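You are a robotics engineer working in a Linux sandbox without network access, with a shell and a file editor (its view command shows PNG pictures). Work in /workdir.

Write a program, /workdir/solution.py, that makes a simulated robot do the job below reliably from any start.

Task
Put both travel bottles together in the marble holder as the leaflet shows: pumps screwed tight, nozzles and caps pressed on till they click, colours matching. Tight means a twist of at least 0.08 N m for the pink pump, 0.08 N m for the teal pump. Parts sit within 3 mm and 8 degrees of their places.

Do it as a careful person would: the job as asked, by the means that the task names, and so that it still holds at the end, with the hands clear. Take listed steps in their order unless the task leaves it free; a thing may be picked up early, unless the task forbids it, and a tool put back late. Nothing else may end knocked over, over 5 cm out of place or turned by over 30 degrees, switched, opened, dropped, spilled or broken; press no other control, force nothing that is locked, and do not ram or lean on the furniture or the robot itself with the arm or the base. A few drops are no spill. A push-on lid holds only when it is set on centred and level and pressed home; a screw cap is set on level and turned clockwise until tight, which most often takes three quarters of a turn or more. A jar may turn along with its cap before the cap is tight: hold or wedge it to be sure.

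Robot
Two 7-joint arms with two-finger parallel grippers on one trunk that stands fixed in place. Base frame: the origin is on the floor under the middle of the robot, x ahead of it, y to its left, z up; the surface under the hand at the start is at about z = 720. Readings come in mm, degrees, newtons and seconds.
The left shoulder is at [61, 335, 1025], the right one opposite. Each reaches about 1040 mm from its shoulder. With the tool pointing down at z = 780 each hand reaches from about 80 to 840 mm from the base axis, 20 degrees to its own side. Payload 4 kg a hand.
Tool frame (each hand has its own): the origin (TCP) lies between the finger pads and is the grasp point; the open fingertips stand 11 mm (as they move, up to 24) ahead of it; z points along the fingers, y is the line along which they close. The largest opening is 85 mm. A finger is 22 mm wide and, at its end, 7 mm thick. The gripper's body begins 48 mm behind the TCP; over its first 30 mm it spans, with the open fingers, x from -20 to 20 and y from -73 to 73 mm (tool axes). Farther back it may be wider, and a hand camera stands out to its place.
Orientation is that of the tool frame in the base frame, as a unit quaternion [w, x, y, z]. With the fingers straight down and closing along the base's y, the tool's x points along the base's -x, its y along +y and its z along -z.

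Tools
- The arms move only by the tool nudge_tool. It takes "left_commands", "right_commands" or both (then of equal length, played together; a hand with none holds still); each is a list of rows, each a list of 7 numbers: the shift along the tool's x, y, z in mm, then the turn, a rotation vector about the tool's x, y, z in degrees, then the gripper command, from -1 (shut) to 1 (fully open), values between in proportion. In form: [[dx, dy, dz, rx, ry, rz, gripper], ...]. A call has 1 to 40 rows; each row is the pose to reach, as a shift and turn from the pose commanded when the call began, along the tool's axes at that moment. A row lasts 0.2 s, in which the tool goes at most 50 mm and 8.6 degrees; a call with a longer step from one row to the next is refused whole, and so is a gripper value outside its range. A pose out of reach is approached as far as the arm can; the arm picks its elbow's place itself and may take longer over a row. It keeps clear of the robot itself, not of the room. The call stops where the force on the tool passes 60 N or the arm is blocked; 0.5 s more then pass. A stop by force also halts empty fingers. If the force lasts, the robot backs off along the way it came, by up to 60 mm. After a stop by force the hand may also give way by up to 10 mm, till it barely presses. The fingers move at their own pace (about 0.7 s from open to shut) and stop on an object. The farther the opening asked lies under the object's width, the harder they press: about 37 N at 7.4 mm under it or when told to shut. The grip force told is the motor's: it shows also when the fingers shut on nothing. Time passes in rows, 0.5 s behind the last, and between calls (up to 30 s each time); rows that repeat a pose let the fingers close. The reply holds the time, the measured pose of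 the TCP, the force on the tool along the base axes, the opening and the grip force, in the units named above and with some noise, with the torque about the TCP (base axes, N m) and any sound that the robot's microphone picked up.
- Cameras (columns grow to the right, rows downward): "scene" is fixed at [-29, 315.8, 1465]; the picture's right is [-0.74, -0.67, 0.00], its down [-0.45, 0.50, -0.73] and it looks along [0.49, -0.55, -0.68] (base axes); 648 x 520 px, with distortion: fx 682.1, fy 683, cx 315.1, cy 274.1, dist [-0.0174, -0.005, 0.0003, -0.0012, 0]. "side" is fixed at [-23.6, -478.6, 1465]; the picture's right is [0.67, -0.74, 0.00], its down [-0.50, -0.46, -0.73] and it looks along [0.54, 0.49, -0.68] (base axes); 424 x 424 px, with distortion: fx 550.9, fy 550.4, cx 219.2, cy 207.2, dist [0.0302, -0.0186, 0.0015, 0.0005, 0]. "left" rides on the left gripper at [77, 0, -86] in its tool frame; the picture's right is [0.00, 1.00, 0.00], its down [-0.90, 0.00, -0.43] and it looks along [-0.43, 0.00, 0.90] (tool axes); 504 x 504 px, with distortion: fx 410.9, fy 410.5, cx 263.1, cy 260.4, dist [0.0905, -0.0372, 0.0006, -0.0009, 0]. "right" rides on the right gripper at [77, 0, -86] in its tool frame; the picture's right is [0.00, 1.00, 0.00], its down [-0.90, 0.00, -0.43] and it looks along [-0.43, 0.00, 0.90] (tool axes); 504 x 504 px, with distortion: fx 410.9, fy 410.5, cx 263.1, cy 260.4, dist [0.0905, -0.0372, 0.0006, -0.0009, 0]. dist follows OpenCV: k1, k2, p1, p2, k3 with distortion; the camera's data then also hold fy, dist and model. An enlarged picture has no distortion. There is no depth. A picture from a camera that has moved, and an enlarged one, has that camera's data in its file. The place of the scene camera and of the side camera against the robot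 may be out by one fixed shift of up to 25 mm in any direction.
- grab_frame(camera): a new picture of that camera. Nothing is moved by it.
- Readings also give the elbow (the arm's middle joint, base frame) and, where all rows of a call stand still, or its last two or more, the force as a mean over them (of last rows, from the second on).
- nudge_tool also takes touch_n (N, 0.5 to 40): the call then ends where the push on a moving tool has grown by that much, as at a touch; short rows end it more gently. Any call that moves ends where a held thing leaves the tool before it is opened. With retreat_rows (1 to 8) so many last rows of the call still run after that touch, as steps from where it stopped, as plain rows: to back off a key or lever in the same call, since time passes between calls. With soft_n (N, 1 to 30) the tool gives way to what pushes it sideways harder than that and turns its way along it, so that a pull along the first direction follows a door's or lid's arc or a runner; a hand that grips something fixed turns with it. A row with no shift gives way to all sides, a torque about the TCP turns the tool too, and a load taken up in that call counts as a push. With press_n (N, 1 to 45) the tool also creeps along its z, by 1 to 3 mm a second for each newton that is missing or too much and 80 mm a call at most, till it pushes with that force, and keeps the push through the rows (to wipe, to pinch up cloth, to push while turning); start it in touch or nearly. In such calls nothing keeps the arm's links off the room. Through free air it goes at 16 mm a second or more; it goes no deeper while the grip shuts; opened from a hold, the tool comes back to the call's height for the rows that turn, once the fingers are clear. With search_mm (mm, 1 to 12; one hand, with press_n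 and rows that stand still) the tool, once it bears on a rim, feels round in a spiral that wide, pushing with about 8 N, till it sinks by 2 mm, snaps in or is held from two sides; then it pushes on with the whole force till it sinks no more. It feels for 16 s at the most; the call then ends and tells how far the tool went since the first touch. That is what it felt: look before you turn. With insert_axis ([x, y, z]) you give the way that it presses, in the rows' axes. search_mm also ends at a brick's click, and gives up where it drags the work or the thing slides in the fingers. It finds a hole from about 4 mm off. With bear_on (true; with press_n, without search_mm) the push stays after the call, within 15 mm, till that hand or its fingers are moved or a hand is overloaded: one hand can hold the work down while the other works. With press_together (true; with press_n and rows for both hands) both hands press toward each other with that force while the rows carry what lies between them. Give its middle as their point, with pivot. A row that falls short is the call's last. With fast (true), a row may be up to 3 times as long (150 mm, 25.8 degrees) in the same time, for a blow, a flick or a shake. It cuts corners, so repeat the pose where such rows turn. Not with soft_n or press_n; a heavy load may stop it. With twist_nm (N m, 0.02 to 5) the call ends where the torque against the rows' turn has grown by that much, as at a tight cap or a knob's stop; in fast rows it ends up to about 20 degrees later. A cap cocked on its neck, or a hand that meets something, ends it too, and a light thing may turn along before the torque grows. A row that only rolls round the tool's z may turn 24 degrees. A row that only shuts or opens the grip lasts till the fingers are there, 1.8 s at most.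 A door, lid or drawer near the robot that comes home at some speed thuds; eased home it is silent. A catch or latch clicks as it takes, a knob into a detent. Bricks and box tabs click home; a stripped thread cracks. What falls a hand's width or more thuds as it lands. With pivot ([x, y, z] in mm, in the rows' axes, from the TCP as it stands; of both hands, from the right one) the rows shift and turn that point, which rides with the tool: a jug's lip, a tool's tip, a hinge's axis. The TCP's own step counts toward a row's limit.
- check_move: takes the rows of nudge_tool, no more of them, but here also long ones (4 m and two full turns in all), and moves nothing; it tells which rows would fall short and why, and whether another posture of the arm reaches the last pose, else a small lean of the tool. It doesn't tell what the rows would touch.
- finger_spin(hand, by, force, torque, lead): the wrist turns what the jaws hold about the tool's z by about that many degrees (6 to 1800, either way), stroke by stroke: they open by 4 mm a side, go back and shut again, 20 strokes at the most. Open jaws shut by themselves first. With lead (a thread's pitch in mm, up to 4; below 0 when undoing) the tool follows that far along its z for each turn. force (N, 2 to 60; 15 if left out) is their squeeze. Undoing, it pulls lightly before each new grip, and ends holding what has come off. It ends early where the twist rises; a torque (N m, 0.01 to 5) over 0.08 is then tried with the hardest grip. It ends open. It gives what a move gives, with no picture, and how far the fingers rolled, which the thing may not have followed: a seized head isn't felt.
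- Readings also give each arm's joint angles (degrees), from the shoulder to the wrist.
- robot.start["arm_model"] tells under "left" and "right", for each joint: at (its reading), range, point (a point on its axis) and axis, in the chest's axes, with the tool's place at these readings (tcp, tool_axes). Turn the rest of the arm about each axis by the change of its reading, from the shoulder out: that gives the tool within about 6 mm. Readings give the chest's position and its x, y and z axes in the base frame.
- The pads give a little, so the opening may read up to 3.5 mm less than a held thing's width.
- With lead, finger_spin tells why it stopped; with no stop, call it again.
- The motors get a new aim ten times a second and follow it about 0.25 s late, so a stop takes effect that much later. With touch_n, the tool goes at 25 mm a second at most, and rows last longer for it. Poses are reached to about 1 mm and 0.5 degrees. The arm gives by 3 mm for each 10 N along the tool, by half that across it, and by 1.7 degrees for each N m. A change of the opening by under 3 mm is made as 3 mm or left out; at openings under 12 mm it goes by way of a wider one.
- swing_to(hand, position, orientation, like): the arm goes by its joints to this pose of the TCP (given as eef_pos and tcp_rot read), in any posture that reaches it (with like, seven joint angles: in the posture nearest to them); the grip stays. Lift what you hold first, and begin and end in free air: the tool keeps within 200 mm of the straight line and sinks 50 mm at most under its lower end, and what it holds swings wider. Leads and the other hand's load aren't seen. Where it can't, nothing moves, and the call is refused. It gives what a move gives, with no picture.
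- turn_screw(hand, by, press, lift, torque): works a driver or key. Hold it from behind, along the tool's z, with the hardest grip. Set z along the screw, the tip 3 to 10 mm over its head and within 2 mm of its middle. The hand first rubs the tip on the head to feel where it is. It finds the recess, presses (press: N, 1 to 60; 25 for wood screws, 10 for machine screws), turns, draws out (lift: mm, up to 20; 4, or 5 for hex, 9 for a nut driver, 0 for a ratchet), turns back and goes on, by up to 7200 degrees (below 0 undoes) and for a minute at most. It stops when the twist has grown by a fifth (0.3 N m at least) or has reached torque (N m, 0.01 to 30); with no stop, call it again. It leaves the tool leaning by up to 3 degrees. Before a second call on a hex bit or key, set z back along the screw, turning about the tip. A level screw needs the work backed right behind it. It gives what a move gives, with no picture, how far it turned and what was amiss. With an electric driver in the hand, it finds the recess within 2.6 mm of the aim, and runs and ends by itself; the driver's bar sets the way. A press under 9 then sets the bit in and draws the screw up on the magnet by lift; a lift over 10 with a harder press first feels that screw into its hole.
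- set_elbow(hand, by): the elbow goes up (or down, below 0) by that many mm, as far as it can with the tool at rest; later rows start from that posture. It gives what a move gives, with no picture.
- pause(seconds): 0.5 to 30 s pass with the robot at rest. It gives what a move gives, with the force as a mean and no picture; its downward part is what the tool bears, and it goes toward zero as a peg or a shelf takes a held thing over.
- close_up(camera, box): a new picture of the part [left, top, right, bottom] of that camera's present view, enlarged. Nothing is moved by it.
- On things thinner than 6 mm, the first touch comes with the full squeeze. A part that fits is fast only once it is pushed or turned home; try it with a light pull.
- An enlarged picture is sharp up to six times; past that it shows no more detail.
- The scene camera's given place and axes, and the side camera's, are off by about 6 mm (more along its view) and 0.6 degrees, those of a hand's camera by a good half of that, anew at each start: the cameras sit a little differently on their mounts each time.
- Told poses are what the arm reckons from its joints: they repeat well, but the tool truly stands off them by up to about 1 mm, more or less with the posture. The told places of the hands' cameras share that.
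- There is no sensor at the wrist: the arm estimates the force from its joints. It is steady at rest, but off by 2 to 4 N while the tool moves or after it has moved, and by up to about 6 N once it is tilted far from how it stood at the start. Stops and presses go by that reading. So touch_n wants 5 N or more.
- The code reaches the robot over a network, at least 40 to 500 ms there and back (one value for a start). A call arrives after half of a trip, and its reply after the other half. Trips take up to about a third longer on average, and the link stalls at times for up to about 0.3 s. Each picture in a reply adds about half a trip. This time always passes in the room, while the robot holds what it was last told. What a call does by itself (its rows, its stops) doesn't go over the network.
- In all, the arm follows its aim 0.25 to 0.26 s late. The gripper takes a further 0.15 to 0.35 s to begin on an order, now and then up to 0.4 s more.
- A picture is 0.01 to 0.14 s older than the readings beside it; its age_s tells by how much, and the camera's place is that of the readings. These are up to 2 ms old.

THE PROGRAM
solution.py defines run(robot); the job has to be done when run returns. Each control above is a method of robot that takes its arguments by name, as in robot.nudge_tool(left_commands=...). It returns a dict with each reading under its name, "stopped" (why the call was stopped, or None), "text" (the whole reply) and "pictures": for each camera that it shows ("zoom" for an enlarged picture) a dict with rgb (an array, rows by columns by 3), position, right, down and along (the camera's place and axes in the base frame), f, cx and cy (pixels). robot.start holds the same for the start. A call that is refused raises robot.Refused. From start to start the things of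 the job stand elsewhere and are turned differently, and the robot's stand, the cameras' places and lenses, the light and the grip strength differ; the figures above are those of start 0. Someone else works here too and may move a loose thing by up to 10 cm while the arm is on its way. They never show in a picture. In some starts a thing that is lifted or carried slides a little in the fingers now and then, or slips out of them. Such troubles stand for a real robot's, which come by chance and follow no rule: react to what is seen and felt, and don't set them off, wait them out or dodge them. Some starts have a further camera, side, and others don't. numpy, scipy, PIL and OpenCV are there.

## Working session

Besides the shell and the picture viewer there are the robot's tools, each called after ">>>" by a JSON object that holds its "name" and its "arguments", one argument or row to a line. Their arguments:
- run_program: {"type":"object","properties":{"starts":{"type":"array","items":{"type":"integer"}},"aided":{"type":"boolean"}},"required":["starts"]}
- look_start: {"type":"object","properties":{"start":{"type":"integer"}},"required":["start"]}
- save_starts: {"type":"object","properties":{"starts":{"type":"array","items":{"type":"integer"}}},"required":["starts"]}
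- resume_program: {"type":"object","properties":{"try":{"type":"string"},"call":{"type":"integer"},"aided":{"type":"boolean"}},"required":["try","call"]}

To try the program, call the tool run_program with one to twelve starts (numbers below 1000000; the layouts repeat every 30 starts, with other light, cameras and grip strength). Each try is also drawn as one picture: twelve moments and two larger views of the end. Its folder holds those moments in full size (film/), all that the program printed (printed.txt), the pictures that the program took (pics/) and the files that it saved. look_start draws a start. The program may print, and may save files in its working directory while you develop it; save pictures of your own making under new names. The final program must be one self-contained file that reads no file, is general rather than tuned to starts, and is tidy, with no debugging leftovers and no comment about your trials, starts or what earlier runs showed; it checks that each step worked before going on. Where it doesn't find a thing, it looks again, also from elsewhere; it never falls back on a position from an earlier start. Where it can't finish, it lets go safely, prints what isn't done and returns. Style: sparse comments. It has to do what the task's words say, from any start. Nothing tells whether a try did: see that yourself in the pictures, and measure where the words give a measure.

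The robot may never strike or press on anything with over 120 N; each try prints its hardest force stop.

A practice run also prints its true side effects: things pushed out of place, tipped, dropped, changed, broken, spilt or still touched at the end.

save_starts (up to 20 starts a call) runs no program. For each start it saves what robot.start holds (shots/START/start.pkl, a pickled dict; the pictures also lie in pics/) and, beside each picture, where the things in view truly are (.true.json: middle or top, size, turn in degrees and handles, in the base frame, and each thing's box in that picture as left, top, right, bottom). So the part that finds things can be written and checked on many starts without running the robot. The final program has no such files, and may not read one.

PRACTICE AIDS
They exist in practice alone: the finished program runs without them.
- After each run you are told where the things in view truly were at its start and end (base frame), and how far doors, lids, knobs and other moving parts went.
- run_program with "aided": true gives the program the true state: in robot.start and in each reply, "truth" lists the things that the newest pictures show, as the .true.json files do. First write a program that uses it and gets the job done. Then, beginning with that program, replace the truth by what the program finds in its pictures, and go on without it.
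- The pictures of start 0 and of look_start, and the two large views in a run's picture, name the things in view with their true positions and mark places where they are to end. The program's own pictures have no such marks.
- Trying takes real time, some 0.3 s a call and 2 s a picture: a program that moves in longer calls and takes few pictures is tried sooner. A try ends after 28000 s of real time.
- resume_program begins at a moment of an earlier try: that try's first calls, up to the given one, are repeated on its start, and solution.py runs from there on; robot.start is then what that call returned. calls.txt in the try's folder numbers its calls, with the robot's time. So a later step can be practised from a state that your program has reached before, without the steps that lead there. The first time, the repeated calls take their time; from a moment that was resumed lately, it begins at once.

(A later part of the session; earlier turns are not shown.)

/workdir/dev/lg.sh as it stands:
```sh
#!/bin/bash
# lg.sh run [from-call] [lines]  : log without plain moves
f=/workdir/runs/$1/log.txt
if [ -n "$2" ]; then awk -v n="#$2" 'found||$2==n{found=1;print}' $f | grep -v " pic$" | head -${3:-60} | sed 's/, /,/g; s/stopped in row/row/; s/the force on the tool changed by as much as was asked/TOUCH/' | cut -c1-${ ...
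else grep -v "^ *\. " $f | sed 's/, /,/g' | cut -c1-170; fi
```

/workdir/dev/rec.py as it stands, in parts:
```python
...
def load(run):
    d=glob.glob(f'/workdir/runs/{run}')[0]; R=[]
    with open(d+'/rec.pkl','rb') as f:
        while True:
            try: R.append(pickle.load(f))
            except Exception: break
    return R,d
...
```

View /workdir/runs/018_start11/film.png

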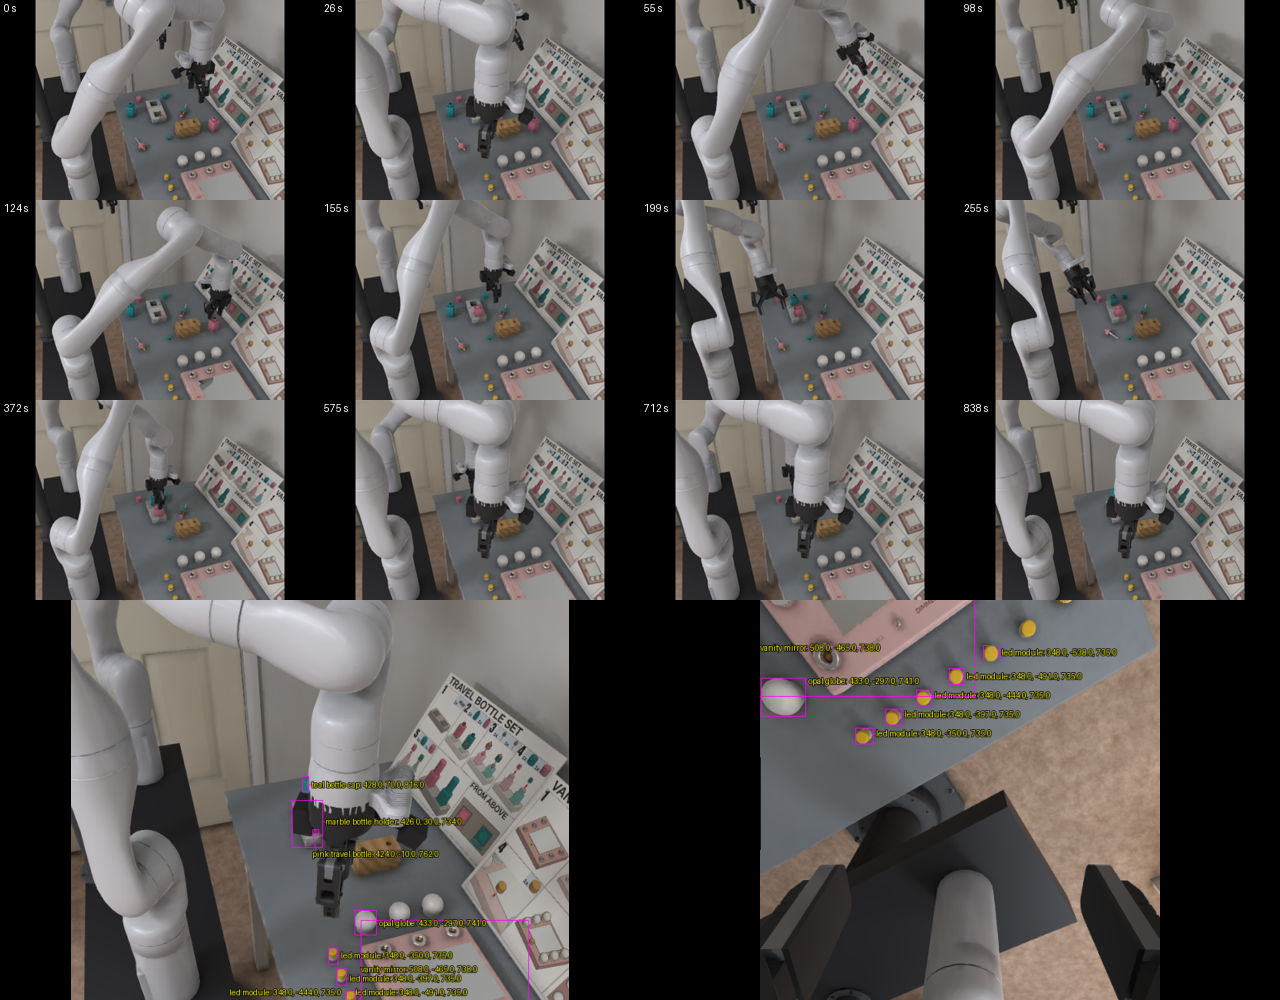

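```bash
cd /workdir && ls runs/018_start11 && cat runs/018_start11/printed.txt && dev/lg.sh 018_start6 | head -150
```

```text
calls.txt
film
film.png
log.txt
pics
printed.txt
rec.pkl
solution.py
Both bottles are put together.
survey
 update [V,V,V,V,V,V,V,V,V,V,V,V,V,V,V,V,V,V,V,V,V] 7
  -> [[teal,bottle],[wood,rest],[pink,cap],[pink,nozzle],[marble,holder],[teal,cap],[teal,nozzle],[pink,pump],[pink,bottle],[teal,pump]] 
 ->  <marble holder [579.8,24.4,747.2] y-63 l0.0> <pink pump [510.1,134.9,733.5] y0 l90.0> <pink cap [446.1,-212.0,733.2] y0 l0.0> <pink nozzle [674.2,18.9,727.5] y0 l0.0
mount [pink,bottle]
 calibrate left
  update [V,V,V,V,V,V] 9
   -> [[marble,holder],[pink,cap],[pink,pump],[pink,bottle]] 
  ->  [0.1,-0.8,-2.1][ 0.27 -0.05  0.09] | agree pbot:.97 pbot:.92 pbot:.88 pbot:.99 pbot:1.00 pbot:1.00 mhol:.00 mhol:1.00 mhol:.65 mhol:1.00 mhol:.97 mhol:.99 ppum:.00 
 pick <pink bottle [433.5,-59.6,749.0] y29 l0.0> G(128,left,P([433.5,-59.6,782.3],29,0),48) 
  recheck left <pink bottle [433.5,-59.6,749.0] y29 l0.0> 230
   -> True <pink bottle [433.2,-59.5,749.0] y30 l0.0> | agree pbot:1.00 ppum:.00 pnoz:.57 tcap:.42 wres:.16
  recheck left <pink bottle [433.2,-59.5,749.0] y30 l0.0> 135
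   -> True <pink bottle [433.5,-59.5,749.0] y29 l0.0> | agree pbot:.98
  ->  Grip([-0.3,0.0,33.8],0.0)
 set_on left
  check_grip left V
   ->  Grip([-0.3,0.1,34.2],0.0) | agree pbot:.73
  check_holder [V] pink
   -> True <marble holder [579.2,25.6,747.2] y-61 l0.0>[] | agree mhol:1.00 mhol:1.00 mhol:.42
 confirm left <pink bottle [560.2,60.8,756.3] y29 l0.2>
  inspect left <pink bottle [560.2,60.8,756.3] y29 l0.2>
   check_holder [V,V] pink
    -> True <marble holder [579.5,26.0,747.2] y-61 l0.0>[<pink bottle [559.5,60.9,757.0] y29 l0.0>] | agree mhol:.70 pbot:.99 mhol:.70 pbot:.99 mhol:.29 pbot:.99
   -> 0.57 <pink bottle [559.5,60.9,757.0] y29 l0.0> | agree pbot:.95 pbot:.88
  -> 0.57 
mount [teal,bottle]
 calibrate right
  update [V,V,V,V,V,V] 9
   -> [[teal,bottle],[wood,rest],[pink,cap],[teal,nozzle]] 
  ->  [-4.4,-2.3,-3.8][ 0.06 -0.16  0.08] | agree tbot:1.00 tbot:.89 tbot:.86 tbot:.75 tbot:.88 tbot:.81 pcap:1.00 pcap:.96 pcap:.99 pcap:.98 pcap:.97 pcap:1.00
 pick <teal bottle [524.3,-208.7,749.0] y65 l0.0> G(120,right,P([524.3,-208.7,782.3],335,0),48) 
  recheck right <teal bottle [524.3,-208.7,749.0] y65 l0.0> 230
   -> True <teal bottle [523.7,-208.4,749.0] y64 l0.0> | agree tbot:1.00 pcap:1.00 tnoz:1.00 tpum:.00 wres:.41
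  recheck right <teal bottle [523.7,-208.4,749.0] y64 l0.0> 135
   -> True <teal bottle [523.7,-208.3,749.0] y64 l0.0> | agree tbot:1.00
  ->  Grip([0.1,-0.0,33.5],0.0)
 set_on right
  check_grip right V
   ->  Grip([0.1,0.3,32.6],0.0) | agree tbot:.60
  check_holder [V] teal
   -> True <marble holder [579.6,26.3,747.2] y-61 l0.0>[] | agree mhol:.96 pbot:.74 mhol:.96 pbot:.74 mhol:.35 pbot:.25
 confirm right <teal bottle [599.1,-8.5,757.2] y-61 l0.2>
  inspect right <teal bottle [599.1,-8.5,757.2] y-61 l0.2>
   check_holder [V,V] teal
    -> True <marble holder [579.8,26.0,747.2] y-61 l0.0>[<teal bottle [598.1,-9.1,757.0] y-61 l0.0>] | agree mhol:.45 pbot:.30 tbot:.93 mhol:.45 pbot:.30 tbot:.93 mhol:.3
   -> 0.85 <teal bottle [598.1,-9.1,757.0] y-61 l0.0> | agree tbot:.78 tbot:.86
  -> 0.85 
mount [pink,pump]
 pick <pink pump [510.4,135.3,733.4] y4 l90.0> G(47,right,P([510.4,135.3,750.8],4,0),41) 
  recheck right <pink pump [510.4,135.3,733.4] y4 l90.0> 230
   -> True <pink pump [510.2,135.2,733.4] y4 l90.0> | agree ppum:.90 pnoz:.00 tcap:1.00
  recheck right <pink pump [510.2,135.2,733.4] y4 l90.0> 135
   -> True <pink pump [510.1,135.5,733.4] y4 l90.0> | agree ppum:.91 tcap:.35
  ->  Grip([-0.1,-0.0,17.7],90.0)
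 put_down right
 pick <pink pump [500.2,-39.8,733.4] y-60 l90.0> G(119,right,P([504.9,-48.0,748.0],-60,35),41) 
  recheck right <pink pump [500.2,-39.8,733.4] y-60 l90.0> 230
   -> True <pink pump [497.2,-42.2,733.4] y-60 l90.0> | agree ppum:.77
  recheck right <pink pump [497.2,-42.2,733.4] y-60 l90.0> 135
   -> True <pink pump [497.4,-42.2,733.4] y-60 l90.0> | agree ppum:1.00
  ->  Grip([-0.6,-0.0,16.9],55.0)
 set_on right
  check_grip right V
   ->  Grip([0.2,-0.3,17.5],55.0) | agree ppum:.79
  check_from_side right V [<pink bottle [560.1,61.1,757.0] y28 l0.0>]
   -> True <pink bottle [560.2,61.6,757.0] y28 l0.0> | agree pbot:.93
  check_tube right V
   ->  Grip([-0.6,-0.2,18.5],54.5)
 confirm right <pink pump [560.6,61.6,801.4] y-17 l0.3>
  inspect right <pink pump [560.6,61.6,801.4] y-17 l0.3>
   check_holder [V,V] pink
    -> True <marble holder [580.2,25.5,747.2] y-61 l0.0>[<pink bottle [560.9,61.2,757.0] y29 l0.0>] | agree mhol:.83 pbot:.79 tbot:.77 mhol:.83 pbot:.79 tbot:.77 mhol:.31
   -> 0.12 <pink pump [561.0,61.2,801.8] y-16 l0.4> | agree ppum:.89 ppum:.88
  -> 0.12 
 screw right <pink pump [561.0,61.2,801.8] y-16 l0.4>
  tighten right <pink pump [561.0,61.2,801.8] y-16 l0.4>
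   -> True 
  -> True 
 confirm right <pink pump [561.0,61.2,794.0] y-16 l0.4>
  inspect right <pink pump [561.0,61.2,794.0] y-16 l0.4>
   check_holder [V,V] pink
    -> True <marble holder [572.5,24.2,747.2] y-72 l0.0>[<pink bottle [560.1,62.7,757.0] y15 l0.0>] | agree mhol:.27 pbot:.81 tbot:.14 mhol:.77 pbot:.80 tbot:.57 mhol:.77
   -> 0.17 <pink pump [560.3,62.7,794.0] y-29 l0.6> | agree ppum:.86 ppum:.87
  -> 0.17 
mount [teal,pump]
 pick <teal pump [730.9,-148.7,733.4] y-40 l90.0> G(18,right,P([726.4,-144.9,749.8],140,20),35) 
  recheck right <teal pump [730.9,-148.7,733.4] y-40 l90.0> 230
   -> True <teal pump [734.1,-145.5,733.4] y-44 l90.0> | agree tpum:.97 tnoz:.81 wres:.45
  recheck right <teal pump [734.1,-145.5,733.4] y-44 l90.0> 135
   -> True <teal pump [734.0,-145.6,733.4] y-44 l90.0> | agree tpum:.75 tnoz:.53
  ->  Grip([-0.1,0.0,17.2],-110.0)
 put_down right
 pick <teal pump [500.1,-85.3,733.4] y120 l90.0> G(115,right,P([494.5,-75.6,746.8],120,45),41) 
  recheck right <teal pump [500.1,-85.3,733.4] y120 l90.0> 230
   -> True <teal pump [503.0,-83.8,733.4] y119 l90.0> | agree tpum:.95 pcap:.81 wres:.54
  recheck right <teal pump [503.0,-83.8,733.4] y119 l90.0> 135
   -> True <teal pump [503.1,-83.9,733.4] y119 l90.0> | agree tpum:1.00
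  ->  Grip([-1.3,0.0,17.4],45.0)
 set_on right
  check_grip right V
   ->  Grip([-1.2,-0.3,17.5],45.0) | agree tpum:.77
  check_from_side right V [<teal bottle [583.9,-13.7,757.0] y-72 l0.0>]
   -> True <teal bottle [585.3,-13.7,757.0] y-72 l0.0> | agree tbot:.90
  check_tube right V
   ->  Grip([-1.2,-0.3,17.5],45.0)
 confirm right <teal pump [585.2,-13.6,800.9] y93 l0.1>
  inspect right <teal pump [585.2,-13.6,800.9] y93 l0.1>
   check_holder [V,V] teal
    -> True <marble holder [572.4,24.6,747.2] y-73 l0.0>[<teal bottle [585.0,-13.3,757.0] y-73 l0.0>] | agree mhol:.92 pbot:.90 tbot:.75 mhol:.92 pbot:.90 tbot:.75 mhol:.
   -> 0.41 <teal pump [585.0,-12.9,801.5] y93 l0.8> | agree tpum:.87 tpum:.90
  -> 0.41 
 screw right <teal pump [585.0,-12.9,801.5] y93 l0.8>
  tighten right <teal pump [585.0,-12.9,801.5] y93 l0.8>
   -> False 
  tighten right <teal pump [585.0,-12.9,801.5] y93 l0.8>
   -> True 
  -> True 
 confirm right <teal pump [585.0,-12.9,794.0] y93 l0.8>
  inspect right <teal pump [585.0,-12.9,794.0] y93 l0.8>
   check_holder [V,V] teal
    -> True <marble holder [577.1,27.4,747.2] y-78 l0.0>[<teal bottle [586.1,-11.8,757.0] y-80 l0.0>] | agree mhol:.33 pbot:.20 tbot:.75 mhol:1.00 pbot:.93 tbot:.76 mhol:
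   -> 0.84 <teal pump [585.8,-12.5,794.7] y86 l1.4> | agree tpum:.92 tpum:.87
  -> 0.84 
mount [pink,nozzle]
 pick <pink nozzle [674.3,19.8,727.5] y0 l0.0> G(100,left,P([674.3,19.8,747.3],210,0),30) 
  recheck left <pink nozzle [674.3,19.8,727.5] y0 l0.0> 170
   -> True <pink nozzle [674.6,19.9,727.5] y-1 l0.0> | agree pnoz:1.00
  recheck left <pink nozzle [674.6,19.9,727.5] y-1 l0.0> 75
   -> True <pink nozzle [674.8,19.6,727.5] y3 l0.0> | agree pnoz:1.00
  ->  Grip([-0.2,0.0,20.2],0.0)
 set_on left
  check_grip left V
   ->  Grip([-0.2,0.4,20.4],0.0) | agree pnoz:.49
  check_holder [V] pink
   -> True <marble holder [576.6,27.3,747.2] y-77 l0.0>[<pink bottle [568.2,66.7,757.0] y11 l0.0>] | agree mhol:.99 pbot:.62 tbot:.44 mhol:.99 pbot:.62 tbot:.44 mhol:.24 
 push_home left
  -> False 
 confirm left <pink nozzle [570.9,66.5,811.8] y-153 l0.7>
  inspect left <pink nozzle [570.9,66.5,811.8] y-153 l0.7>
   check_holder [V,V] pink
    -> True <marble holder [576.6,26.7,747.2] y-78 l0.0>[<pink bottle [568.9,66.0,757.0] y13 l0.0>] | agree mhol:1.00 pbot:.90 tbot:.22 mhol:1.00 pbot:.90 tbot:.22 mhol:.
   -> 0.89 <pink nozzle [569.7,66.4,819.8] y-151 l2.7> | agree pnoz:1.00 pnoz:1.00
  -> 0.89 
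 press_from_above left <pink nozzle [569.7,66.4,819.8] y-151 l2.7>
  push_home left
   -> False 
  !! the left hand did not get there: out of reach
recover
mount [pink,nozzle]
```

```bash
cd /workdir && grep -n "^ *screw\|push_home\|press_from_above\|^mount" runs/018_start6/log.txt | cut -c1-100; awk '/^ screw/{c=14} c&&c--' runs/018_start6/log.txt | sed 's/, /,/g' | cut -c1-260
```

```text
53:mount [pink,bottle]
113:mount [teal,bottle]
173:mount [pink,pump]
240: screw right <pink pump [561.0, 61.2, 801.8] y-16 l0.4>
267:mount [teal,pump]
338: screw right <teal pump [585.0, -12.9, 801.5] y93 l0.8>
372:mount [pink,nozzle]
402: push_home left
422: press_from_above left <pink nozzle [569.7, 66.4, 819.8] y-151 l2.7>
426:  push_home left
437:mount [pink,nozzle]
451: press_from_above left <pink nozzle [568.9, 65.5, 819.0] y-151 l4.7>
455:  push_home left
473:mount [teal,nozzle]
502: push_home right
520:mount [pink,cap]
549: push_home left
568:mount [teal,cap]
596: push_home left
 screw right <pink pump [561.0,61.2,801.8] y-16 l0.4>
  . #165  r  285.3 [561.0,60.9,865.5] F [-1.4,-0.1,-0.9] Mz 0.06 w 85.2 J [34,54,-9,55,8,71,123] 
  . #166  r  287.0 [560.9,61.0,865.6] F [-1.5,-0.1,-0.9] Mz 0.07 w 41.2 J [34,54,-9,55,8,71,123] 
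  . #167  r {'touch_n': 8} 290.4 [561.1,61.1,822.3] F [0.0,-0.2,-0.2] Mz 0.1 w 41.2 J [34,56,-9,58,8,66,122] 
  . #168 finger_spin r {'by': 720,'force': 15,'torque': 0.15,'lead': 3} 340.2 [561.3,60.9,818.0] F [-0.3,-0.5,0.1] Mz 0.03 w 40.4 J [43,57,13,58,-12,66,-46] {'fingers rolled': '720.0','strokes': '5'}
  . #169 finger_spin r {'by': 360,'force': 15,'torque': 0.15,'lead': 3} 367.1 [560.8,60.5,817.5] F [-0.7,-0.8,-0.1] Mz 0.15 w 39.6 J [37,56,-2,58,2,65,1] {'stopped': 'the twist at the wrist rose to the torque asked for','fingers rolled': '169.0','strokes': '4'
  tighten right <pink pump [561.0,61.2,801.8] y-16 l0.4>
   . #170  r  368.3 [561.0,61.7,827.5] F [0.4,0.2,-1.0] Mz 0.13 w 39.6 J [36,56,-4,58,3,67,6] 
   . #171  r {'touch_n': 8} 369.9 [560.7,60.9,814.9] F [-0.5,-0.7,0.9] Mz 0.1 w 39.6 J [36,57,-4,58,3,65,6] 
   . #172  r  371.3 [560.6,60.8,815.0] F [-0.8,-1.5,1.5] Mz 0.1 w 26.8 J [36,57,-4,58,3,65,6] 
   . #173  r {'press_n': 13,'twist_nm': 0.7} 376.5 [562.0,62.8,813.1] F [-1.5,-0.5,12.6] Mz 0.59 w 26.8 J [39,56,3,59,-3,64,-21] 
   . #174  r  378.3 [562.0,62.8,813.1] F [-0.8,-1.0,0.9] Mz 0.17 w 38.8 J [39,56,3,59,-3,64,-21] 
   -> True 
  . #175  r  379.6 [561.2,61.0,857.5] F [0.1,-0.4,-1.1] Mz 0.03 w 38.8 J [39,54,4,56,-3,70,-21] 
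 screw right <teal pump [585.0,-12.9,801.5] y93 l0.8>
  . #226  r  492.7 [585.0,-13.0,864.9] F [-1.6,-0.8,0.1] Mz 0.2 w 84.8 J [38,50,16,63,-13,68,-128] 
  . #227  r  494.3 [585.0,-13.0,865.1] F [-1.6,-0.8,0.0] Mz 0.2 w 40.8 J [38,50,16,63,-13,68,-128] 
  . #228  r {'touch_n': 8} 497.7 [584.7,-13.6,821.3] F [-0.1,-0.7,1.6] Mz 0.12 w 40.8 J [38,53,15,66,-14,63,-128] 
  . #229 finger_spin r {'by': 720,'force': 15,'torque': 0.15,'lead': 3} 557.3 [584.6,-14.1,815.9] F [-0.6,-0.8,1.2] Mz 0.06 w 40.8 J [41,54,22,66,-21,64,-123] {'fingers rolled': '720.0','strokes': '5'}
  . #230 finger_spin r {'by': 360,'force': 15,'torque': 0.08,'lead': 3} 584.0 [584.4,-14.3,815.9] F [-0.2,-0.8,-0.5] Mz 0.1 w 40.8 J [34,54,8,65,-8,62,-66] {'stopped': 'the twist at the wrist rose to the torque asked for','fingers rolled': '167.0','strokes': '
  tighten right <teal pump [585.0,-12.9,801.5] y93 l0.8>
   . #231  r  585.2 [585.1,-13.6,827.6] F [-0.8,-0.3,-1.0] Mz 0.0 w 40.8 J [35,52,9,65,-9,63,-70] 
   . #232  r {'touch_n': 8} 586.8 [584.5,-12.7,815.0] F [0.3,-0.8,-0.1] Mz 0.12 w 40.8 J [35,54,9,65,-9,62,-71] 
   . #233  r  588.1 [584.4,-12.8,814.9] F [0.1,-0.7,0.5] Mz 0.09 w 26.8 J [35,54,9,65,-8,62,-71] 
   . #234  r {'press_n': 13,'twist_nm': 0.7} 591.0 [585.0,-13.0,814.2] F [-0.9,-0.5,0.3] Mz 0.08 w 26.4 J [38,54,14,66,-12,62,-86] {'stopped': 'stopped in row 10 (right hand): the torque grew by the amount asked; the commanded pose is now the measured on'}
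   . #235  r  592.3 [585.0,-13.0,814.1] F [-0.9,-0.5,0.1] Mz 0.06 w 39.6 J [38,54,14,66,-12,62,-86] 
   -> False 
  tighten right <teal pump [585.0,-12.9,801.5] y93 l0.8>
```

```bash
cd /workdir && awk '/^ push_home/{c=1} c' runs/018_start6/log.txt | grep -v " pic$" | head -75 | sed 's/, /,/g; s/the force on the tool changed by as much as was asked/TOUCH/' | cut -c1-220
```

```text
 push_home left
  . #266  l {'press_n': 22} 649.4 [569.5,66.8,841.1] F [-4.7,2.1,20.9] Mz 0.17 w 16.0 J [21,47,-11,75,10,58,-62] 
  . #267  l {'press_n': 33} 651.0 [569.9,67.0,832.9] F [-5.5,2.4,28.0] Mz 0.22 w 15.6 J [21,48,-11,76,10,57,-62] 
  . #268  l {'press_n': 45} 652.5 [570.7,66.9,832.2] F [-10.9,5.6,45.5] Mz 0.21 w 15.6 J [21,48,-11,76,10,57,-62] 
  -> False 
 . #269  l  654.7 [570.7,67.2,832.2] F [0.3,-1.1,1.5] Mz 0.1 w 25.6 J [22,48,-11,76,10,57,-62] 
 . #270  l  656.3 [568.2,67.2,829.0] F [0.7,-1.5,-0.7] Mz -0.03 w 25.6 J [22,48,-11,75,9,58,-61] 
 . #271  l  658.1 [571.0,66.5,857.4] F [-0.1,-0.5,-1.0] Mz -0.09 w 25.6 J [22,46,-11,74,9,60,-61] 
 . #272  l  659.1 [570.6,67.1,866.0] F [3.1,-0.4,-1.0] Mz -0.14 w 25.6 J [22,46,-10,73,9,62,-61] 
 confirm left <pink nozzle [570.9,66.5,811.8] y-153 l0.7>
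  inspect left <pink nozzle [570.9,66.5,811.8] y-153 l0.7>
   . #273  l  660.8 [570.5,67.1,865.9] F [3.0,-0.4,-0.9] Mz -0.14 w 85.2 J [22,46,-10,73,9,62,-61] 
   . #274  l  662.3 [617.2,104.9,865.9] F [-0.2,0.5,0.7] Mz -0.09 w 85.2 J [15,49,-14,66,11,66,-44] 
   . #276  l  663.8 [630.1,56.4,865.2] F [-0.8,2.4,2.2] Mz 0.06 w 85.2 J [20,54,-13,56,11,72,-46] 
   check_holder [V,V] pink
    -> True <marble holder [576.6,26.7,747.2] y-78 l0.0>[<pink bottle [568.9,66.0,757.0] y13 l0.0>] | agree mhol:1.00 pbot:.90 tbot:.22 mhol:1.00 pbot:.90 tbot:.22 mhol:.18 pbot:.89 tbot:.09
   -> 0.89 <pink nozzle [569.7,66.4,819.8] y-151 l2.7> | agree pnoz:1.00 pnoz:1.00
  -> 0.89 
 press_from_above left <pink nozzle [569.7,66.4,819.8] y-151 l2.7>
  . #278  l  666.3 [569.2,66.6,880.8] F [1.5,-1.0,1.6] Mz 0.06 w 85.2 J [20,45,-13,72,10,64,-49] 
  . #279  l  668.3 [569.4,66.9,880.3] F [0.8,-0.7,2.1] Mz 0.07 w 0.0 J [20,45,-13,72,10,64,-50] 
  . #280  l {'touch_n': 6} 671.1 [570.0,65.9,851.1] F [-0.5,-0.4,6.7] Mz 0.15 w 0.0 J [20,47,-14,74,12,61,-51] 
  push_home left
   . #281  l {'press_n': 22} 672.6 [570.2,64.0,849.9] F [-3.9,0.7,22.4] Mz 0.17 w 0.0 J [20,47,-14,74,12,60,-51] 
   . #282  l {'press_n': 33} 674.2 [570.5,63.7,849.5] F [-7.6,1.9,33.2] Mz 0.18 w 0.0 J [20,47,-14,74,12,60,-51] 
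   . #283  l {'press_n': 45} 675.8 [570.7,63.6,849.4] F [-11.7,4.5,45.8] Mz 0.18 w 0.0 J [20,47,-14,74,12,60,-51] 
   -> False 
  . #284  l  676.9 [570.6,63.9,849.6] F [-4.0,-0.1,21.3] Mz 0.16 w 0.0 J [20,47,-14,74,12,60,-50] 
  . #285  l  678.1 [570.3,66.1,852.4] F [-0.6,-1.3,-1.8] Mz 0.14 w 0.0 J [21,47,-13,74,12,61,-51] 
  !! the left hand did not get there: out of reach
recover
 . #286  l  679.5 [570.4,65.9,853.3] F [0.5,-1.3,-1.6] Mz 0.07 w 8.0 J [21,47,-13,73,12,61,-51] 
 . #287  l  680.5 [570.3,66.0,866.1] F [0.1,0.5,-0.3] Mz -0.04 w 8.0 J [20,46,-14,73,11,62,-50] 
mount [pink,nozzle]
 confirm left <pink nozzle [569.7,66.4,819.8] y-151 l2.7>
  inspect left <pink nozzle [569.7,66.4,819.8] y-151 l2.7>
   . #288  l  682.4 [570.0,66.0,866.2] F [0.2,0.4,-0.1] Mz -0.04 w 85.2 J [20,46,-14,73,11,62,-50] 
   . #289  l  683.8 [615.8,104.3,865.8] F [1.2,-0.4,0.6] Mz -0.03 w 85.2 J [16,49,-13,66,11,66,-44] 
   . #291  l  685.3 [628.6,55.8,865.2] F [0.2,0.0,1.3] Mz 0.1 w 85.2 J [21,54,-12,56,11,71,-47] 
   check_holder [V,V] pink
    -> True <marble holder [576.4,26.8,747.2] y-78 l0.0>[<pink bottle [568.7,66.0,757.0] y12 l0.0>] | agree mhol:1.00 pbot:.82 tbot:.22 mhol:1.00 pbot:.82 tbot:.22 mhol:.14 pbot:.82 tbot:.10
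   check_holder [V,V] pink | agree pnoz:.47 pnoz:.48
    -> True <marble holder [576.3,26.9,747.2] y-78 l0.0>[<pink bottle [568.7,66.0,757.0] y12 l0.0>] | agree mhol:1.00 pbot:.82 tbot:.22 mhol:1.00 pbot:.82 tbot:.22 mhol:.14 pbot:.82 tbot:.10
   -> 0.56 <pink nozzle [568.9,65.5,819.0] y-151 l4.7> | agree pnoz:.88 pnoz:.77
  -> 0.56 
 press_from_above left <pink nozzle [568.9,65.5,819.0] y-151 l4.7>
  . #293  l  689.6 [569.2,65.8,881.2] F [-0.7,-1.6,-0.8] Mz 0.03 w 85.2 J [17,46,-20,72,16,65,-23] 
  . #294  l  691.4 [569.2,65.9,881.1] F [-0.7,-1.6,-0.8] Mz 0.02 w 0.0 J [17,46,-20,72,16,65,-23] 
  . #295  l {'touch_n': 6} 694.5 [569.0,65.0,850.1] F [1.7,-0.3,1.7] Mz 0.1 w 0.0 J [17,48,-21,74,18,62,-25] {'stopped': 'stopped in row 11 (left hand): TOUCH; the commanded pose now l'}
  push_home left
   . #296  l {'press_n': 22} 696.1 [569.6,65.0,849.3] F [-5.0,2.7,21.8] Mz 0.08 w 0.0 J [16,48,-21,74,18,61,-25] 
   . #297  l {'press_n': 33} 697.6 [569.8,65.6,847.3] F [-8.1,4.9,32.6] Mz 0.09 w 0.0 J [16,48,-21,74,18,60,-25] {'heard': 'snap'}
   -> True 
  . #298  l  698.8 [569.6,65.5,847.6] F [-1.1,-0.3,5.8] Mz 0.07 w 0.0 J [16,48,-21,74,18,61,-25] 
  . #299  l  700.0 [569.1,65.1,862.6] F [1.2,-1.2,-1.6] Mz -0.1 w 0.0 J [17,47,-21,74,18,62,-25] 
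  -> True 
 confirm left <pink nozzle [568.9,65.5,819.0] y-151 l4.7>
  inspect left <pink nozzle [568.9,65.5,819.0] y-151 l4.7>
   . #300  l  702.0 [569.2,65.1,862.4] F [1.2,-1.2,-1.6] Mz -0.09 w 85.2 J [17,47,-21,74,18,62,-25] 
   . #301  l  704.2 [615.1,104.0,865.0] F [-0.6,-3.3,0.2] Mz 0.0 w 85.2 J [16,49,-13,66,11,66,-44] 
   . #303  l  705.8 [627.6,55.1,865.1] F [0.1,-0.3,1.2] Mz -0.02 w 85.2 J [20,54,-13,56,11,71,-46] 
   check_holder [V,V] pink
    -> True <marble holder [576.6,26.9,747.2] y-78 l0.0>[<pink bottle [569.0,66.0,757.0] y13 l0.0>] | agree mhol:1.00 pbot:.90 tbot:.26 mhol:1.00 pbot:.90 tbot:.26 mhol:.14 pbot:.90 tbot:.10
   -> 0.18 <pink nozzle [569.2,66.0,816.7] y-151 l0.6> | agree pnoz:.68 pnoz:1.00
  -> 0.18 
mount [teal,nozzle]
 . #305  l  711.9 [299.8,480.9,1078.8] F [-0.8,-1.3,-0.6] Mz 0.01 w 85.2 J [-28,-4,4,104,0,80,1] 
 pick <teal nozzle [713.8,-215.1,727.5] y-7 l0.0> G(111,right,P([713.8,-215.1,747.3],128,0),30) 
  . #306  r  716.5 [717.1,-218.9,864.9] F [-0.1,-1.0,-1.1] Mz -0.01 w 85.2 J [10,59,0,44,-1,78,-61] 
  recheck right <teal nozzle [713.8,-215.1,727.5] y-7 l0.0> 170
   -> True <teal nozzle [713.9,-215.0,727.5] y-4 l0.0> | agree tnoz:1.00
  . #308  r  717.8 [714.1,-214.6,867.0] F [0.7,-0.6,-1.5] Mz -0.05 w 85.2 J [10,58,0,45,0,77,-60] 
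  . #309  r  719.5 [713.7,-215.0,866.7] F [0.6,-0.2,-1.2] Mz -0.01 w 30.0 J [10,58,0,45,0,77,-60] 
  . #310  r {'touch_n': 8} 725.3 [713.8,-215.1,781.7] F [0.7,-0.9,0.3] Mz 0.2 w 30.0 J [10,63,0,50,0,67,-59] 
  recheck right <teal nozzle [713.9,-215.0,727.5] y-4 l0.0> 75
```

```bash
cd /workdir && for r in 018_start3 018_start6 018_start10 018_start11; do echo == $r; awk '/^mount/{m=$0} /push_home/{print m; print prev2; print prev; c=5} c&&c--&&/press_n/{print} {prev2=prev; prev=$0}' runs/$r/log.txt | sed 's/, /,/g; s/the force on the tool changed by as much as was asked/TOUCH/; s/J \[[^]]*\]//; s/stopped in row.*TOUCH.*/TOUCH/' | cut -c1-130; done
```

```text
== 018_start3
mount [pink,nozzle]
  . #492  r {'touch_n': 7} 1013.9 [534.0,129.8,842.8] F [-0.3,-0.2,5.0] Mz 0.11 w 16.1  
 . #493  r  1015.0 [533.8,129.7,842.8] F [-0.1,-0.1,4.6] Mz 0.1 w 16.1  
  . #494  r {'press_n': 22} 1016.6 [535.0,130.4,840.2] F [-3.4,-3.7,20.2] Mz 0.08 w 16.1  
  . #495  r {'press_n': 33} 1018.1 [535.4,130.4,833.3] F [-6.9,-6.8,30.7] Mz 0.15 w 16.1  {'heard': 'snap'}
mount [pink,cap]
  . #529  r {'touch_n': 7} 1076.3 [533.7,130.8,836.5] F [-1.0,0.4,3.4] Mz -0.06 w 26.7  
 . #530  r  1077.7 [533.9,130.9,836.5] F [-1.4,0.3,3.8] Mz -0.05 w 26.7  
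  . #531  r {'press_n': 22} 1079.2 [534.4,130.9,835.1] F [-5.7,-4.0,20.9] Mz -0.06 w 26.7  {'heard': 'snap'}
== 018_start6
mount [pink,nozzle]
  . #264  l {'touch_n': 7} 646.9 [568.6,67.2,843.7] F [-0.4,-0.2,5.4] Mz 0.17 w 16.0  
 . #265  l  647.8 [568.6,67.2,843.7] F [-0.3,-0.3,5.3] Mz 0.15 w 16.0  
  . #266  l {'press_n': 22} 649.4 [569.5,66.8,841.1] F [-4.7,2.1,20.9] Mz 0.17 w 16.0  
  . #267  l {'press_n': 33} 651.0 [569.9,67.0,832.9] F [-5.5,2.4,28.0] Mz 0.22 w 15.6  
  . #268  l {'press_n': 45} 652.5 [570.7,66.9,832.2] F [-10.9,5.6,45.5] Mz 0.21 w 15.6  
mount [pink,nozzle]
  . #279  l  668.3 [569.4,66.9,880.3] F [0.8,-0.7,2.1] Mz 0.07 w 0.0  
  . #280  l {'touch_n': 6} 671.1 [570.0,65.9,851.1] F [-0.5,-0.4,6.7] Mz 0.15 w 0.0  
   . #281  l {'press_n': 22} 672.6 [570.2,64.0,849.9] F [-3.9,0.7,22.4] Mz 0.17 w 0.0  
   . #282  l {'press_n': 33} 674.2 [570.5,63.7,849.5] F [-7.6,1.9,33.2] Mz 0.18 w 0.0  
   . #283  l {'press_n': 45} 675.8 [570.7,63.6,849.4] F [-11.7,4.5,45.8] Mz 0.18 w 0.0  
mount [pink,nozzle]
  . #294  l  691.4 [569.2,65.9,881.1] F [-0.7,-1.6,-0.8] Mz 0.02 w 0.0  
  . #295  l {'touch_n': 6} 694.5 [569.0,65.0,850.1] F [1.7,-0.3,1.7] Mz 0.1 w 0.0  {'stopped': 'TOUCH
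   . #296  l {'press_n': 22} 696.1 [569.6,65.0,849.3] F [-5.0,2.7,21.8] Mz 0.08 w 0.0  
   . #297  l {'press_n': 33} 697.6 [569.8,65.6,847.3] F [-8.1,4.9,32.6] Mz 0.09 w 0.0  {'heard': 'snap'}
mount [teal,nozzle]
  . #320  r {'touch_n': 7} 741.9 [586.7,-12.4,843.3] F [-0.4,-1.5,3.5] Mz 0.19 w 16.0  
 . #321  r  742.9 [586.8,-12.0,843.1] F [-0.7,-1.5,3.9] Mz 0.06 w 16.0  
  . #322  r {'press_n': 22} 744.5 [587.5,-11.2,836.5] F [-3.9,-3.3,19.0] Mz 0.21 w 16.0  {'heard': 'snap'}
mount [pink,cap]
  . #347  l {'touch_n': 7} 793.0 [569.2,66.0,836.4] F [2.2,1.5,4.1] Mz 0.17 w 26.4  
 . #348  l  794.4 [569.3,65.9,836.5] F [2.2,1.5,4.1] Mz 0.17 w 26.4  
  . #349  l {'press_n': 22} 795.9 [569.4,65.7,836.2] F [-3.7,5.4,23.2] Mz 0.16 w 26.4  
  . #350  l {'press_n': 33} 797.5 [569.2,66.0,834.5] F [-6.8,6.2,32.2] Mz 0.25 w 26.4  {'heard': 'snap'}
mount [teal,cap]
  . #374  l {'touch_n': 7} 837.0 [586.7,-11.4,836.1] F [0.3,-0.2,4.4] Mz 0.21 w 26.8  
 . #375  l  838.4 [586.8,-11.6,836.1] F [0.0,0.0,4.7] Mz 0.21 w 26.4  
  . #376  l {'press_n': 22} 839.9 [587.2,-12.2,834.8] F [-4.2,2.9,21.3] Mz 0.17 w 26.8  {'heard': 'snap'}
== 018_start10
mount [pink,nozzle]
  . #304  r {'touch_n': 7} 706.8 [495.1,-19.2,843.4] F [0.1,1.1,4.7] Mz 0.01 w 15.6  
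 . #305  r  708.3 [495.1,-19.0,843.2] F [-0.1,0.1,5.6] Mz -0.01 w 15.6  
  . #306  r {'press_n': 22} 709.8 [494.9,-18.7,840.6] F [-3.9,-1.2,19.2] Mz 0.0 w 15.6  
  . #307  r {'press_n': 33} 711.4 [494.9,-18.8,835.8] F [-6.3,-3.8,30.6] Mz -0.04 w 15.6  {'heard': 'snap'}
mount [teal,nozzle]
  . #331  r {'touch_n': 7} 749.1 [487.0,-98.9,843.8] F [0.4,1.0,5.2] Mz 0.12 w 16.1  
 . #332  r  750.0 [487.0,-98.9,843.8] F [0.5,1.0,5.0] Mz 0.11 w 16.1  
  . #333  r {'press_n': 22} 751.6 [488.1,-99.7,839.8] F [-2.4,-0.7,19.0] Mz 0.1 w 15.6  
  . #334  r {'press_n': 33} 753.2 [489.0,-99.8,832.9] F [-2.4,-4.4,27.5] Mz 0.06 w 15.6  
  . #335  r {'press_n': 45} 754.7 [489.2,-99.6,832.6] F [-7.3,-7.5,45.7] Mz 0.14 w 15.6  
mount [teal,nozzle]
  . #346  r  770.8 [488.2,-100.3,879.9] F [1.0,1.4,-0.5] Mz 0.04 w 0.0  
  . #347  r {'touch_n': 6} 773.6 [488.8,-100.1,853.7] F [-0.5,0.4,1.1] Mz 0.02 w 0.0  {'stopped': 'TOUCH
   . #348  r {'press_n': 22} 775.1 [488.3,-97.4,852.7] F [-4.9,-0.2,21.4] Mz -0.01 w 0.0  
   . #349  r {'press_n': 33} 776.7 [487.8,-96.1,850.8] F [-7.1,-0.2,33.3] Mz 0.01 w 0.0  
   . #350  r {'press_n': 45} 778.3 [488.8,-95.9,850.5] F [-8.1,-1.3,43.6] Mz 0.01 w 0.0  
mount [teal,nozzle]
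  . #361  r  794.0 [486.4,-99.6,880.6] F [1.5,0.3,-0.9] Mz 0.03 w 0.0  
  . #362  r {'touch_n': 6} 796.9 [486.3,-99.2,850.3] F [0.2,1.5,1.8] Mz 0.06 w 0.0  {'stopped': 'TOUCH
   . #363  r {'press_n': 22} 798.5 [487.4,-99.1,849.1] F [-3.9,-2.2,21.9] Mz 0.09 w 0.0  
   . #364  r {'press_n': 33} 800.0 [487.3,-99.8,846.9] F [-6.1,-5.1,33.9] Mz 0.07 w 0.0  {'heard': 'snap'}
mount [pink,cap]
  . #386  r {'touch_n': 7} 838.0 [494.9,-19.6,836.2] F [-0.8,2.0,2.7] Mz -0.06 w 26.8  
 . #387  r  838.9 [494.9,-19.6,836.2] F [-1.0,1.8,4.0] Mz -0.05 w 26.8  
  . #388  r {'press_n': 22} 840.5 [495.2,-19.3,835.1] F [-5.2,-2.6,21.9] Mz 0.03 w 26.8  {'heard': 'snap'}
mount [teal,cap]
  . #412  r {'touch_n': 7} 879.7 [487.5,-98.4,836.4] F [0.8,0.9,0.5] Mz 0.03 w 26.8  {'stopped': 'TOUCH
 . #413  r  880.7 [487.5,-98.4,836.5] F [0.8,1.1,0.1] Mz 0.02 w 26.8  
  . #414  r {'press_n': 22} 882.3 [487.6,-98.1,836.0] F [-5.3,-2.6,22.7] Mz 0.02 w 26.8  
  . #415  r {'press_n': 33} 883.8 [487.8,-98.7,832.6] F [-7.4,-4.5,30.1] Mz 0.07 w 26.8  {'heard': 'snap'}
== 018_start11
mount [pink,nozzle]
  . #241  l {'touch_n': 7} 658.4 [424.6,-10.0,845.7] F [1.0,0.6,6.5] Mz -0.28 w 15.9  
 . #242  l  659.8 [424.8,-10.3,845.6] F [-0.2,0.6,6.8] Mz -0.31 w 15.9  
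  . #243  l {'press_n': 22} 661.6 [425.4,-10.5,842.5] F [-3.7,3.5,21.0] Mz -0.24 w 15.9  
  . #244  l {'press_n': 33} 663.3 [425.7,-10.7,837.7] F [-3.7,3.2,31.5] Mz -0.08 w 15.9  {'heard': 'snap'}
mount [teal,nozzle]
  . #268  l {'touch_n': 7} 706.7 [428.3,69.9,843.2] F [0.2,1.3,4.0] Mz -0.23 w 15.9  
 . #269  l  708.1 [428.4,69.8,843.2] F [0.0,1.6,4.1] Mz -0.23 w 15.9  
  . #270  l {'press_n': 22} 709.9 [429.3,69.3,840.0] F [-1.9,3.9,20.5] Mz -0.2 w 15.9  
  . #271  l {'press_n': 33} 711.6 [430.0,69.1,832.8] F [-3.1,5.1,30.8] Mz -0.21 w 15.9  {'heard': 'snap'}
mount [pink,cap]
  . #297  r {'touch_n': 7} 766.1 [423.0,-10.0,836.2] F [-2.3,-0.2,2.4] Mz -0.05 w 26.7  {'stopped': 'TOUCH
 . #298  r  767.7 [423.0,-10.0,836.3] F [-2.4,-0.2,1.8] Mz -0.07 w 26.7  
  . #299  r {'press_n': 22} 769.5 [423.8,-8.9,834.6] F [-4.3,-4.1,21.7] Mz -0.07 w 26.7  {'heard': 'snap'}
mount [teal,cap]
  . #323  r {'touch_n': 7} 813.4 [427.7,69.6,836.1] F [-1.4,-0.7,2.7] Mz 0.1 w 26.4  
 . #324  r  815.0 [427.9,69.7,836.1] F [-1.2,-0.4,2.6] Mz 0.11 w 26.4  
  . #325  r {'press_n': 22} 816.8 [428.6,71.1,835.5] F [-4.0,-3.0,21.4] Mz 0.12 w 26.4  
  . #326  r {'press_n': 33} 818.5 [428.6,71.2,834.4] F [-5.4,-5.5,32.4] Mz 0.16 w 26.4  {'heard': 'snap'}
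```

```bash
cd /workdir && sed -n '262,272p;278,286p' runs/018_start6/calls.txt | cut -c1-400; cat > dev/t2.py <<'E'
import sys,pickle
f=open(f'/workdir/runs/{sys.argv[1]}/rec.pkl','rb'); recs=[]
while True:
    try: recs.append(pickle.load(f))
    except EOFError: break
import numpy as np
for i in map(int,sys.argv[2:]):
    n,k,r=recs[i]
    print(i,n,{a:(np.round(b,1).tolist() if 'commands' in a and len(b)<4 else (np.round(b[0],1).tolist(),np.round(b[-1],1).tolist(),len(b)) if 'commands' in a else b) for a,b in k.items()})
    print('   ',{a:b for a,b in r.items() if a!='pictures' and 'joint' not in a and 'chest' not in a and 'elbow' not in a})
E
python dev/t2.py 018_start6 268 269 270 271 284 285 295
```

```text
262 644.3 s nudge_tool
263 645.5 s nudge_tool
264 646.9 s nudge_tool
265 647.8 s nudge_tool
266 649.4 s nudge_tool
267 651.0 s nudge_tool
268 652.5 s nudge_tool
269 654.7 s nudge_tool
270 656.3 s nudge_tool
271 658.1 s nudge_tool
272 659.1 s nudge_tool
278 666.3 s nudge_tool
279 668.3 s nudge_tool
280 671.1 s nudge_tool
281 672.6 s nudge_tool
282 674.2 s nudge_tool
283 675.8 s nudge_tool
284 676.9 s nudge_tool
285 678.1 s nudge_tool
286 679.5 s nudge_tool
268 nudge_tool {'left_commands': ([0.0, 0.0, 0.0, 0.0, 0.0, 0.0, -1.0], [0.0, 0.0, 0.0, 0.0, 0.0, 0.0, -1.0], 5), 'press_n': 45}
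    {'stopped': None, 't': 652.5, 'left_eef_pos': [570.7, 66.9, 832.2], 'left_tcp_rot': [0.002, 0.972, 0.237, 0.006], 'left_force': [-10.9, 5.6, 45.5], 'left_mean force': [-9.94, 4.95, 41.9], 'left_moment': [0.33, 0.26, 0.21], 'left_grip_width': 15.6, 'left_gripper_force': 25.5, 'right_eef_pos': [298.7, -480.1, 1080.5], 'right_tcp_rot': [-0.001, 0.964, -0.266, 0.002], 'right_force': [0.8, -0.6, 0.0], 'right_mean force': [0.79, -0.66, -0.03], 'right_moment': [0.08, 0.19, 0.0], 'right_grip_width': 85.2, 'right_gripper_force': 0.1}
269 nudge_tool {'left_commands': [[0.0, 0.0, 0.0, 0.0, 0.0, 0.0, -0.4], [0.0, 0.0, 0.0, 0.0, 0.0, 0.0, -0.4]]}
    {'stopped': None, 't': 654.7, 'left_eef_pos': [570.7, 67.2, 832.2], 'left_tcp_rot': [0.001, 0.971, 0.238, 0.006], 'left_force': [0.3, -1.1, 1.5], 'left_mean force': [0.12, -1.16, 1.7], 'left_moment': [0.0, 0.06, 0.1], 'left_grip_width': 25.6, 'left_gripper_force': 0.0, 'right_eef_pos': [299.7, -480.1, 1080.2], 'right_tcp_rot': [-0.001, 0.964, -0.266, 0.001], 'right_force': [-1.1, 0.3, -0.4], 'right_mean force': [-1.1, 0.29, -0.39], 'right_moment': [-0.04, -0.11, 0.07], 'right_grip_width': 85.2, 'right_gripper_force': 0.1}
270 nudge_tool {'left_commands': ([0.0, 0.0, -3.9, 0.4, 0.0, 0.0, -0.4], [0.3, 0.2, -25.0, 0.4, 0.0, 0.0, -0.4], 5)}
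    {'stopped': None, 't': 656.3, 'left_eef_pos': [568.2, 67.2, 829.0], 'left_tcp_rot': [-0.002, 0.971, 0.238, -0.002], 'left_force': [0.7, -1.5, -0.7], 'left_moment': [0.18, 0.13, -0.03], 'left_grip_width': 25.6, 'left_gripper_force': 0.0, 'right_eef_pos': [299.7, -480.1, 1080.2], 'right_tcp_rot': [-0.001, 0.964, -0.266, 0.001], 'right_force': [-1.1, -0.1, -0.2], 'right_moment': [0.02, -0.14, 0.1], 'right_grip_width': 85.2, 'right_gripper_force': 0.0}
271 nudge_tool {'left_commands': ([0.2, 0.1, -2.9, -0.3, 0.1, 0.0, -0.4], [2.0, 1.3, -28.2, -0.3, 0.8, 0.1, -0.4], 6)}
    {'stopped': None, 't': 658.1, 'left_eef_pos': [571.0, 66.5, 857.4], 'left_tcp_rot': [0.001, 0.971, 0.237, 0.006], 'left_force': [-0.1, -0.5, -1.0], 'left_moment': [-0.02, 0.02, -0.09], 'left_grip_width': 25.6, 'left_gripper_force': 0.0, 'right_eef_pos': [299.7, -480.1, 1080.2], 'right_tcp_rot': [-0.001, 0.964, -0.266, 0.001], 'right_force': [-1.1, 0.0, -0.2], 'right_moment': [0.02, -0.15, 0.1], 'right_grip_width': 85.2, 'right_gripper_force': 0.1}
284 nudge_tool {'left_commands': [[0.1, 0.0, -8.2, 0.3, 0.0, 0.0, -1.0], [0.1, 0.1, -16.3, 0.3, 0.0, 0.0, -1.0], [0.1, 0.1, -16.3, 0.3, 0.0, 0.0, -1.0]]}
    {'stopped': None, 't': 676.9, 'left_eef_pos': [570.6, 63.9, 849.6], 'left_tcp_rot': [0.001, 0.991, 0.131, 0.003], 'left_force': [-4.0, -0.1, 21.3], 'left_moment': [0.12, 0.28, 0.16], 'left_grip_width': 0.0, 'left_gripper_force': 31.9, 'right_eef_pos': [299.2, -480.1, 1080.2], 'right_tcp_rot': [-0.001, 0.964, -0.266, 0.001], 'right_force': [-0.9, -0.2, -0.7], 'right_moment': [-0.02, -0.08, 0.12], 'right_grip_width': 85.2, 'right_gripper_force': 0.1}
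285 nudge_tool {'left_commands': [[0.1, 0.2, -8.1, 0.2, 0.0, 0.0, -1.0], [0.1, 0.4, -16.1, 0.2, 0.1, 0.0, -1.0], [0.1, 0.4, -16.1, 0.2, 0.1, 0.0, -1.0]]}
    {'stopped': None, 't': 678.1, 'left_eef_pos': [570.3, 66.1, 852.4], 'left_tcp_rot': [-0.005, 0.991, 0.131, 0.003], 'left_force': [-0.6, -1.3, -1.8], 'left_moment': [0.12, -0.01, 0.14], 'left_grip_width': 0.0, 'left_gripper_force': 34.2, 'right_eef_pos': [299.8, -480.1, 1080.3], 'right_tcp_rot': [-0.001, 0.964, -0.266, 0.001], 'right_force': [-0.9, -0.2, -0.6], 'right_moment': [-0.01, -0.06, 0.12], 'right_grip_width': 85.2, 'right_gripper_force': 0.0}
295 nudge_tool {'left_commands': ([-0.0, 0.0, 3.0, -0.1, 0.0, -0.0, -1.0], [-0.0, 0.1, 33.3, -0.1, 0.0, -0.0, -1.0], 11), 'touch_n': 6}
    {'stopped': "stopped in row 11 (left hand): the force on the tool changed by as much as was asked; the commanded pose now lies on the row's line, as far along as the tool got", 't': 694.5, 'left_eef_pos': [569.0, 65.0, 850.1], 'left_tcp_rot': [-0.002, 0.991, -0.131, -0.001], 'left_force': [1.7, -0.3, 1.7], 'left_moment': [-0.07, 0.32, 0.1], 'left_grip_width': 0.0, 'left_gripper_force': 33.8, 'right_eef_pos': [299.8, -480.1, 1080.3], 'right_tcp_rot': [-0.001, 0.964, -0.266, 0.001], 'right_force': [-0.8, -1.0, -0.9], 'right_moment': [0.27, -0.25, 0.09], 'right_grip_width': 85.2, 'right_gripper_force': 0.0, 'stopped in row 11 (left hand)': "the force on the tool changed by as much as was asked; the commanded pose now lies on the row's line, as far along as the tool got"}
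```

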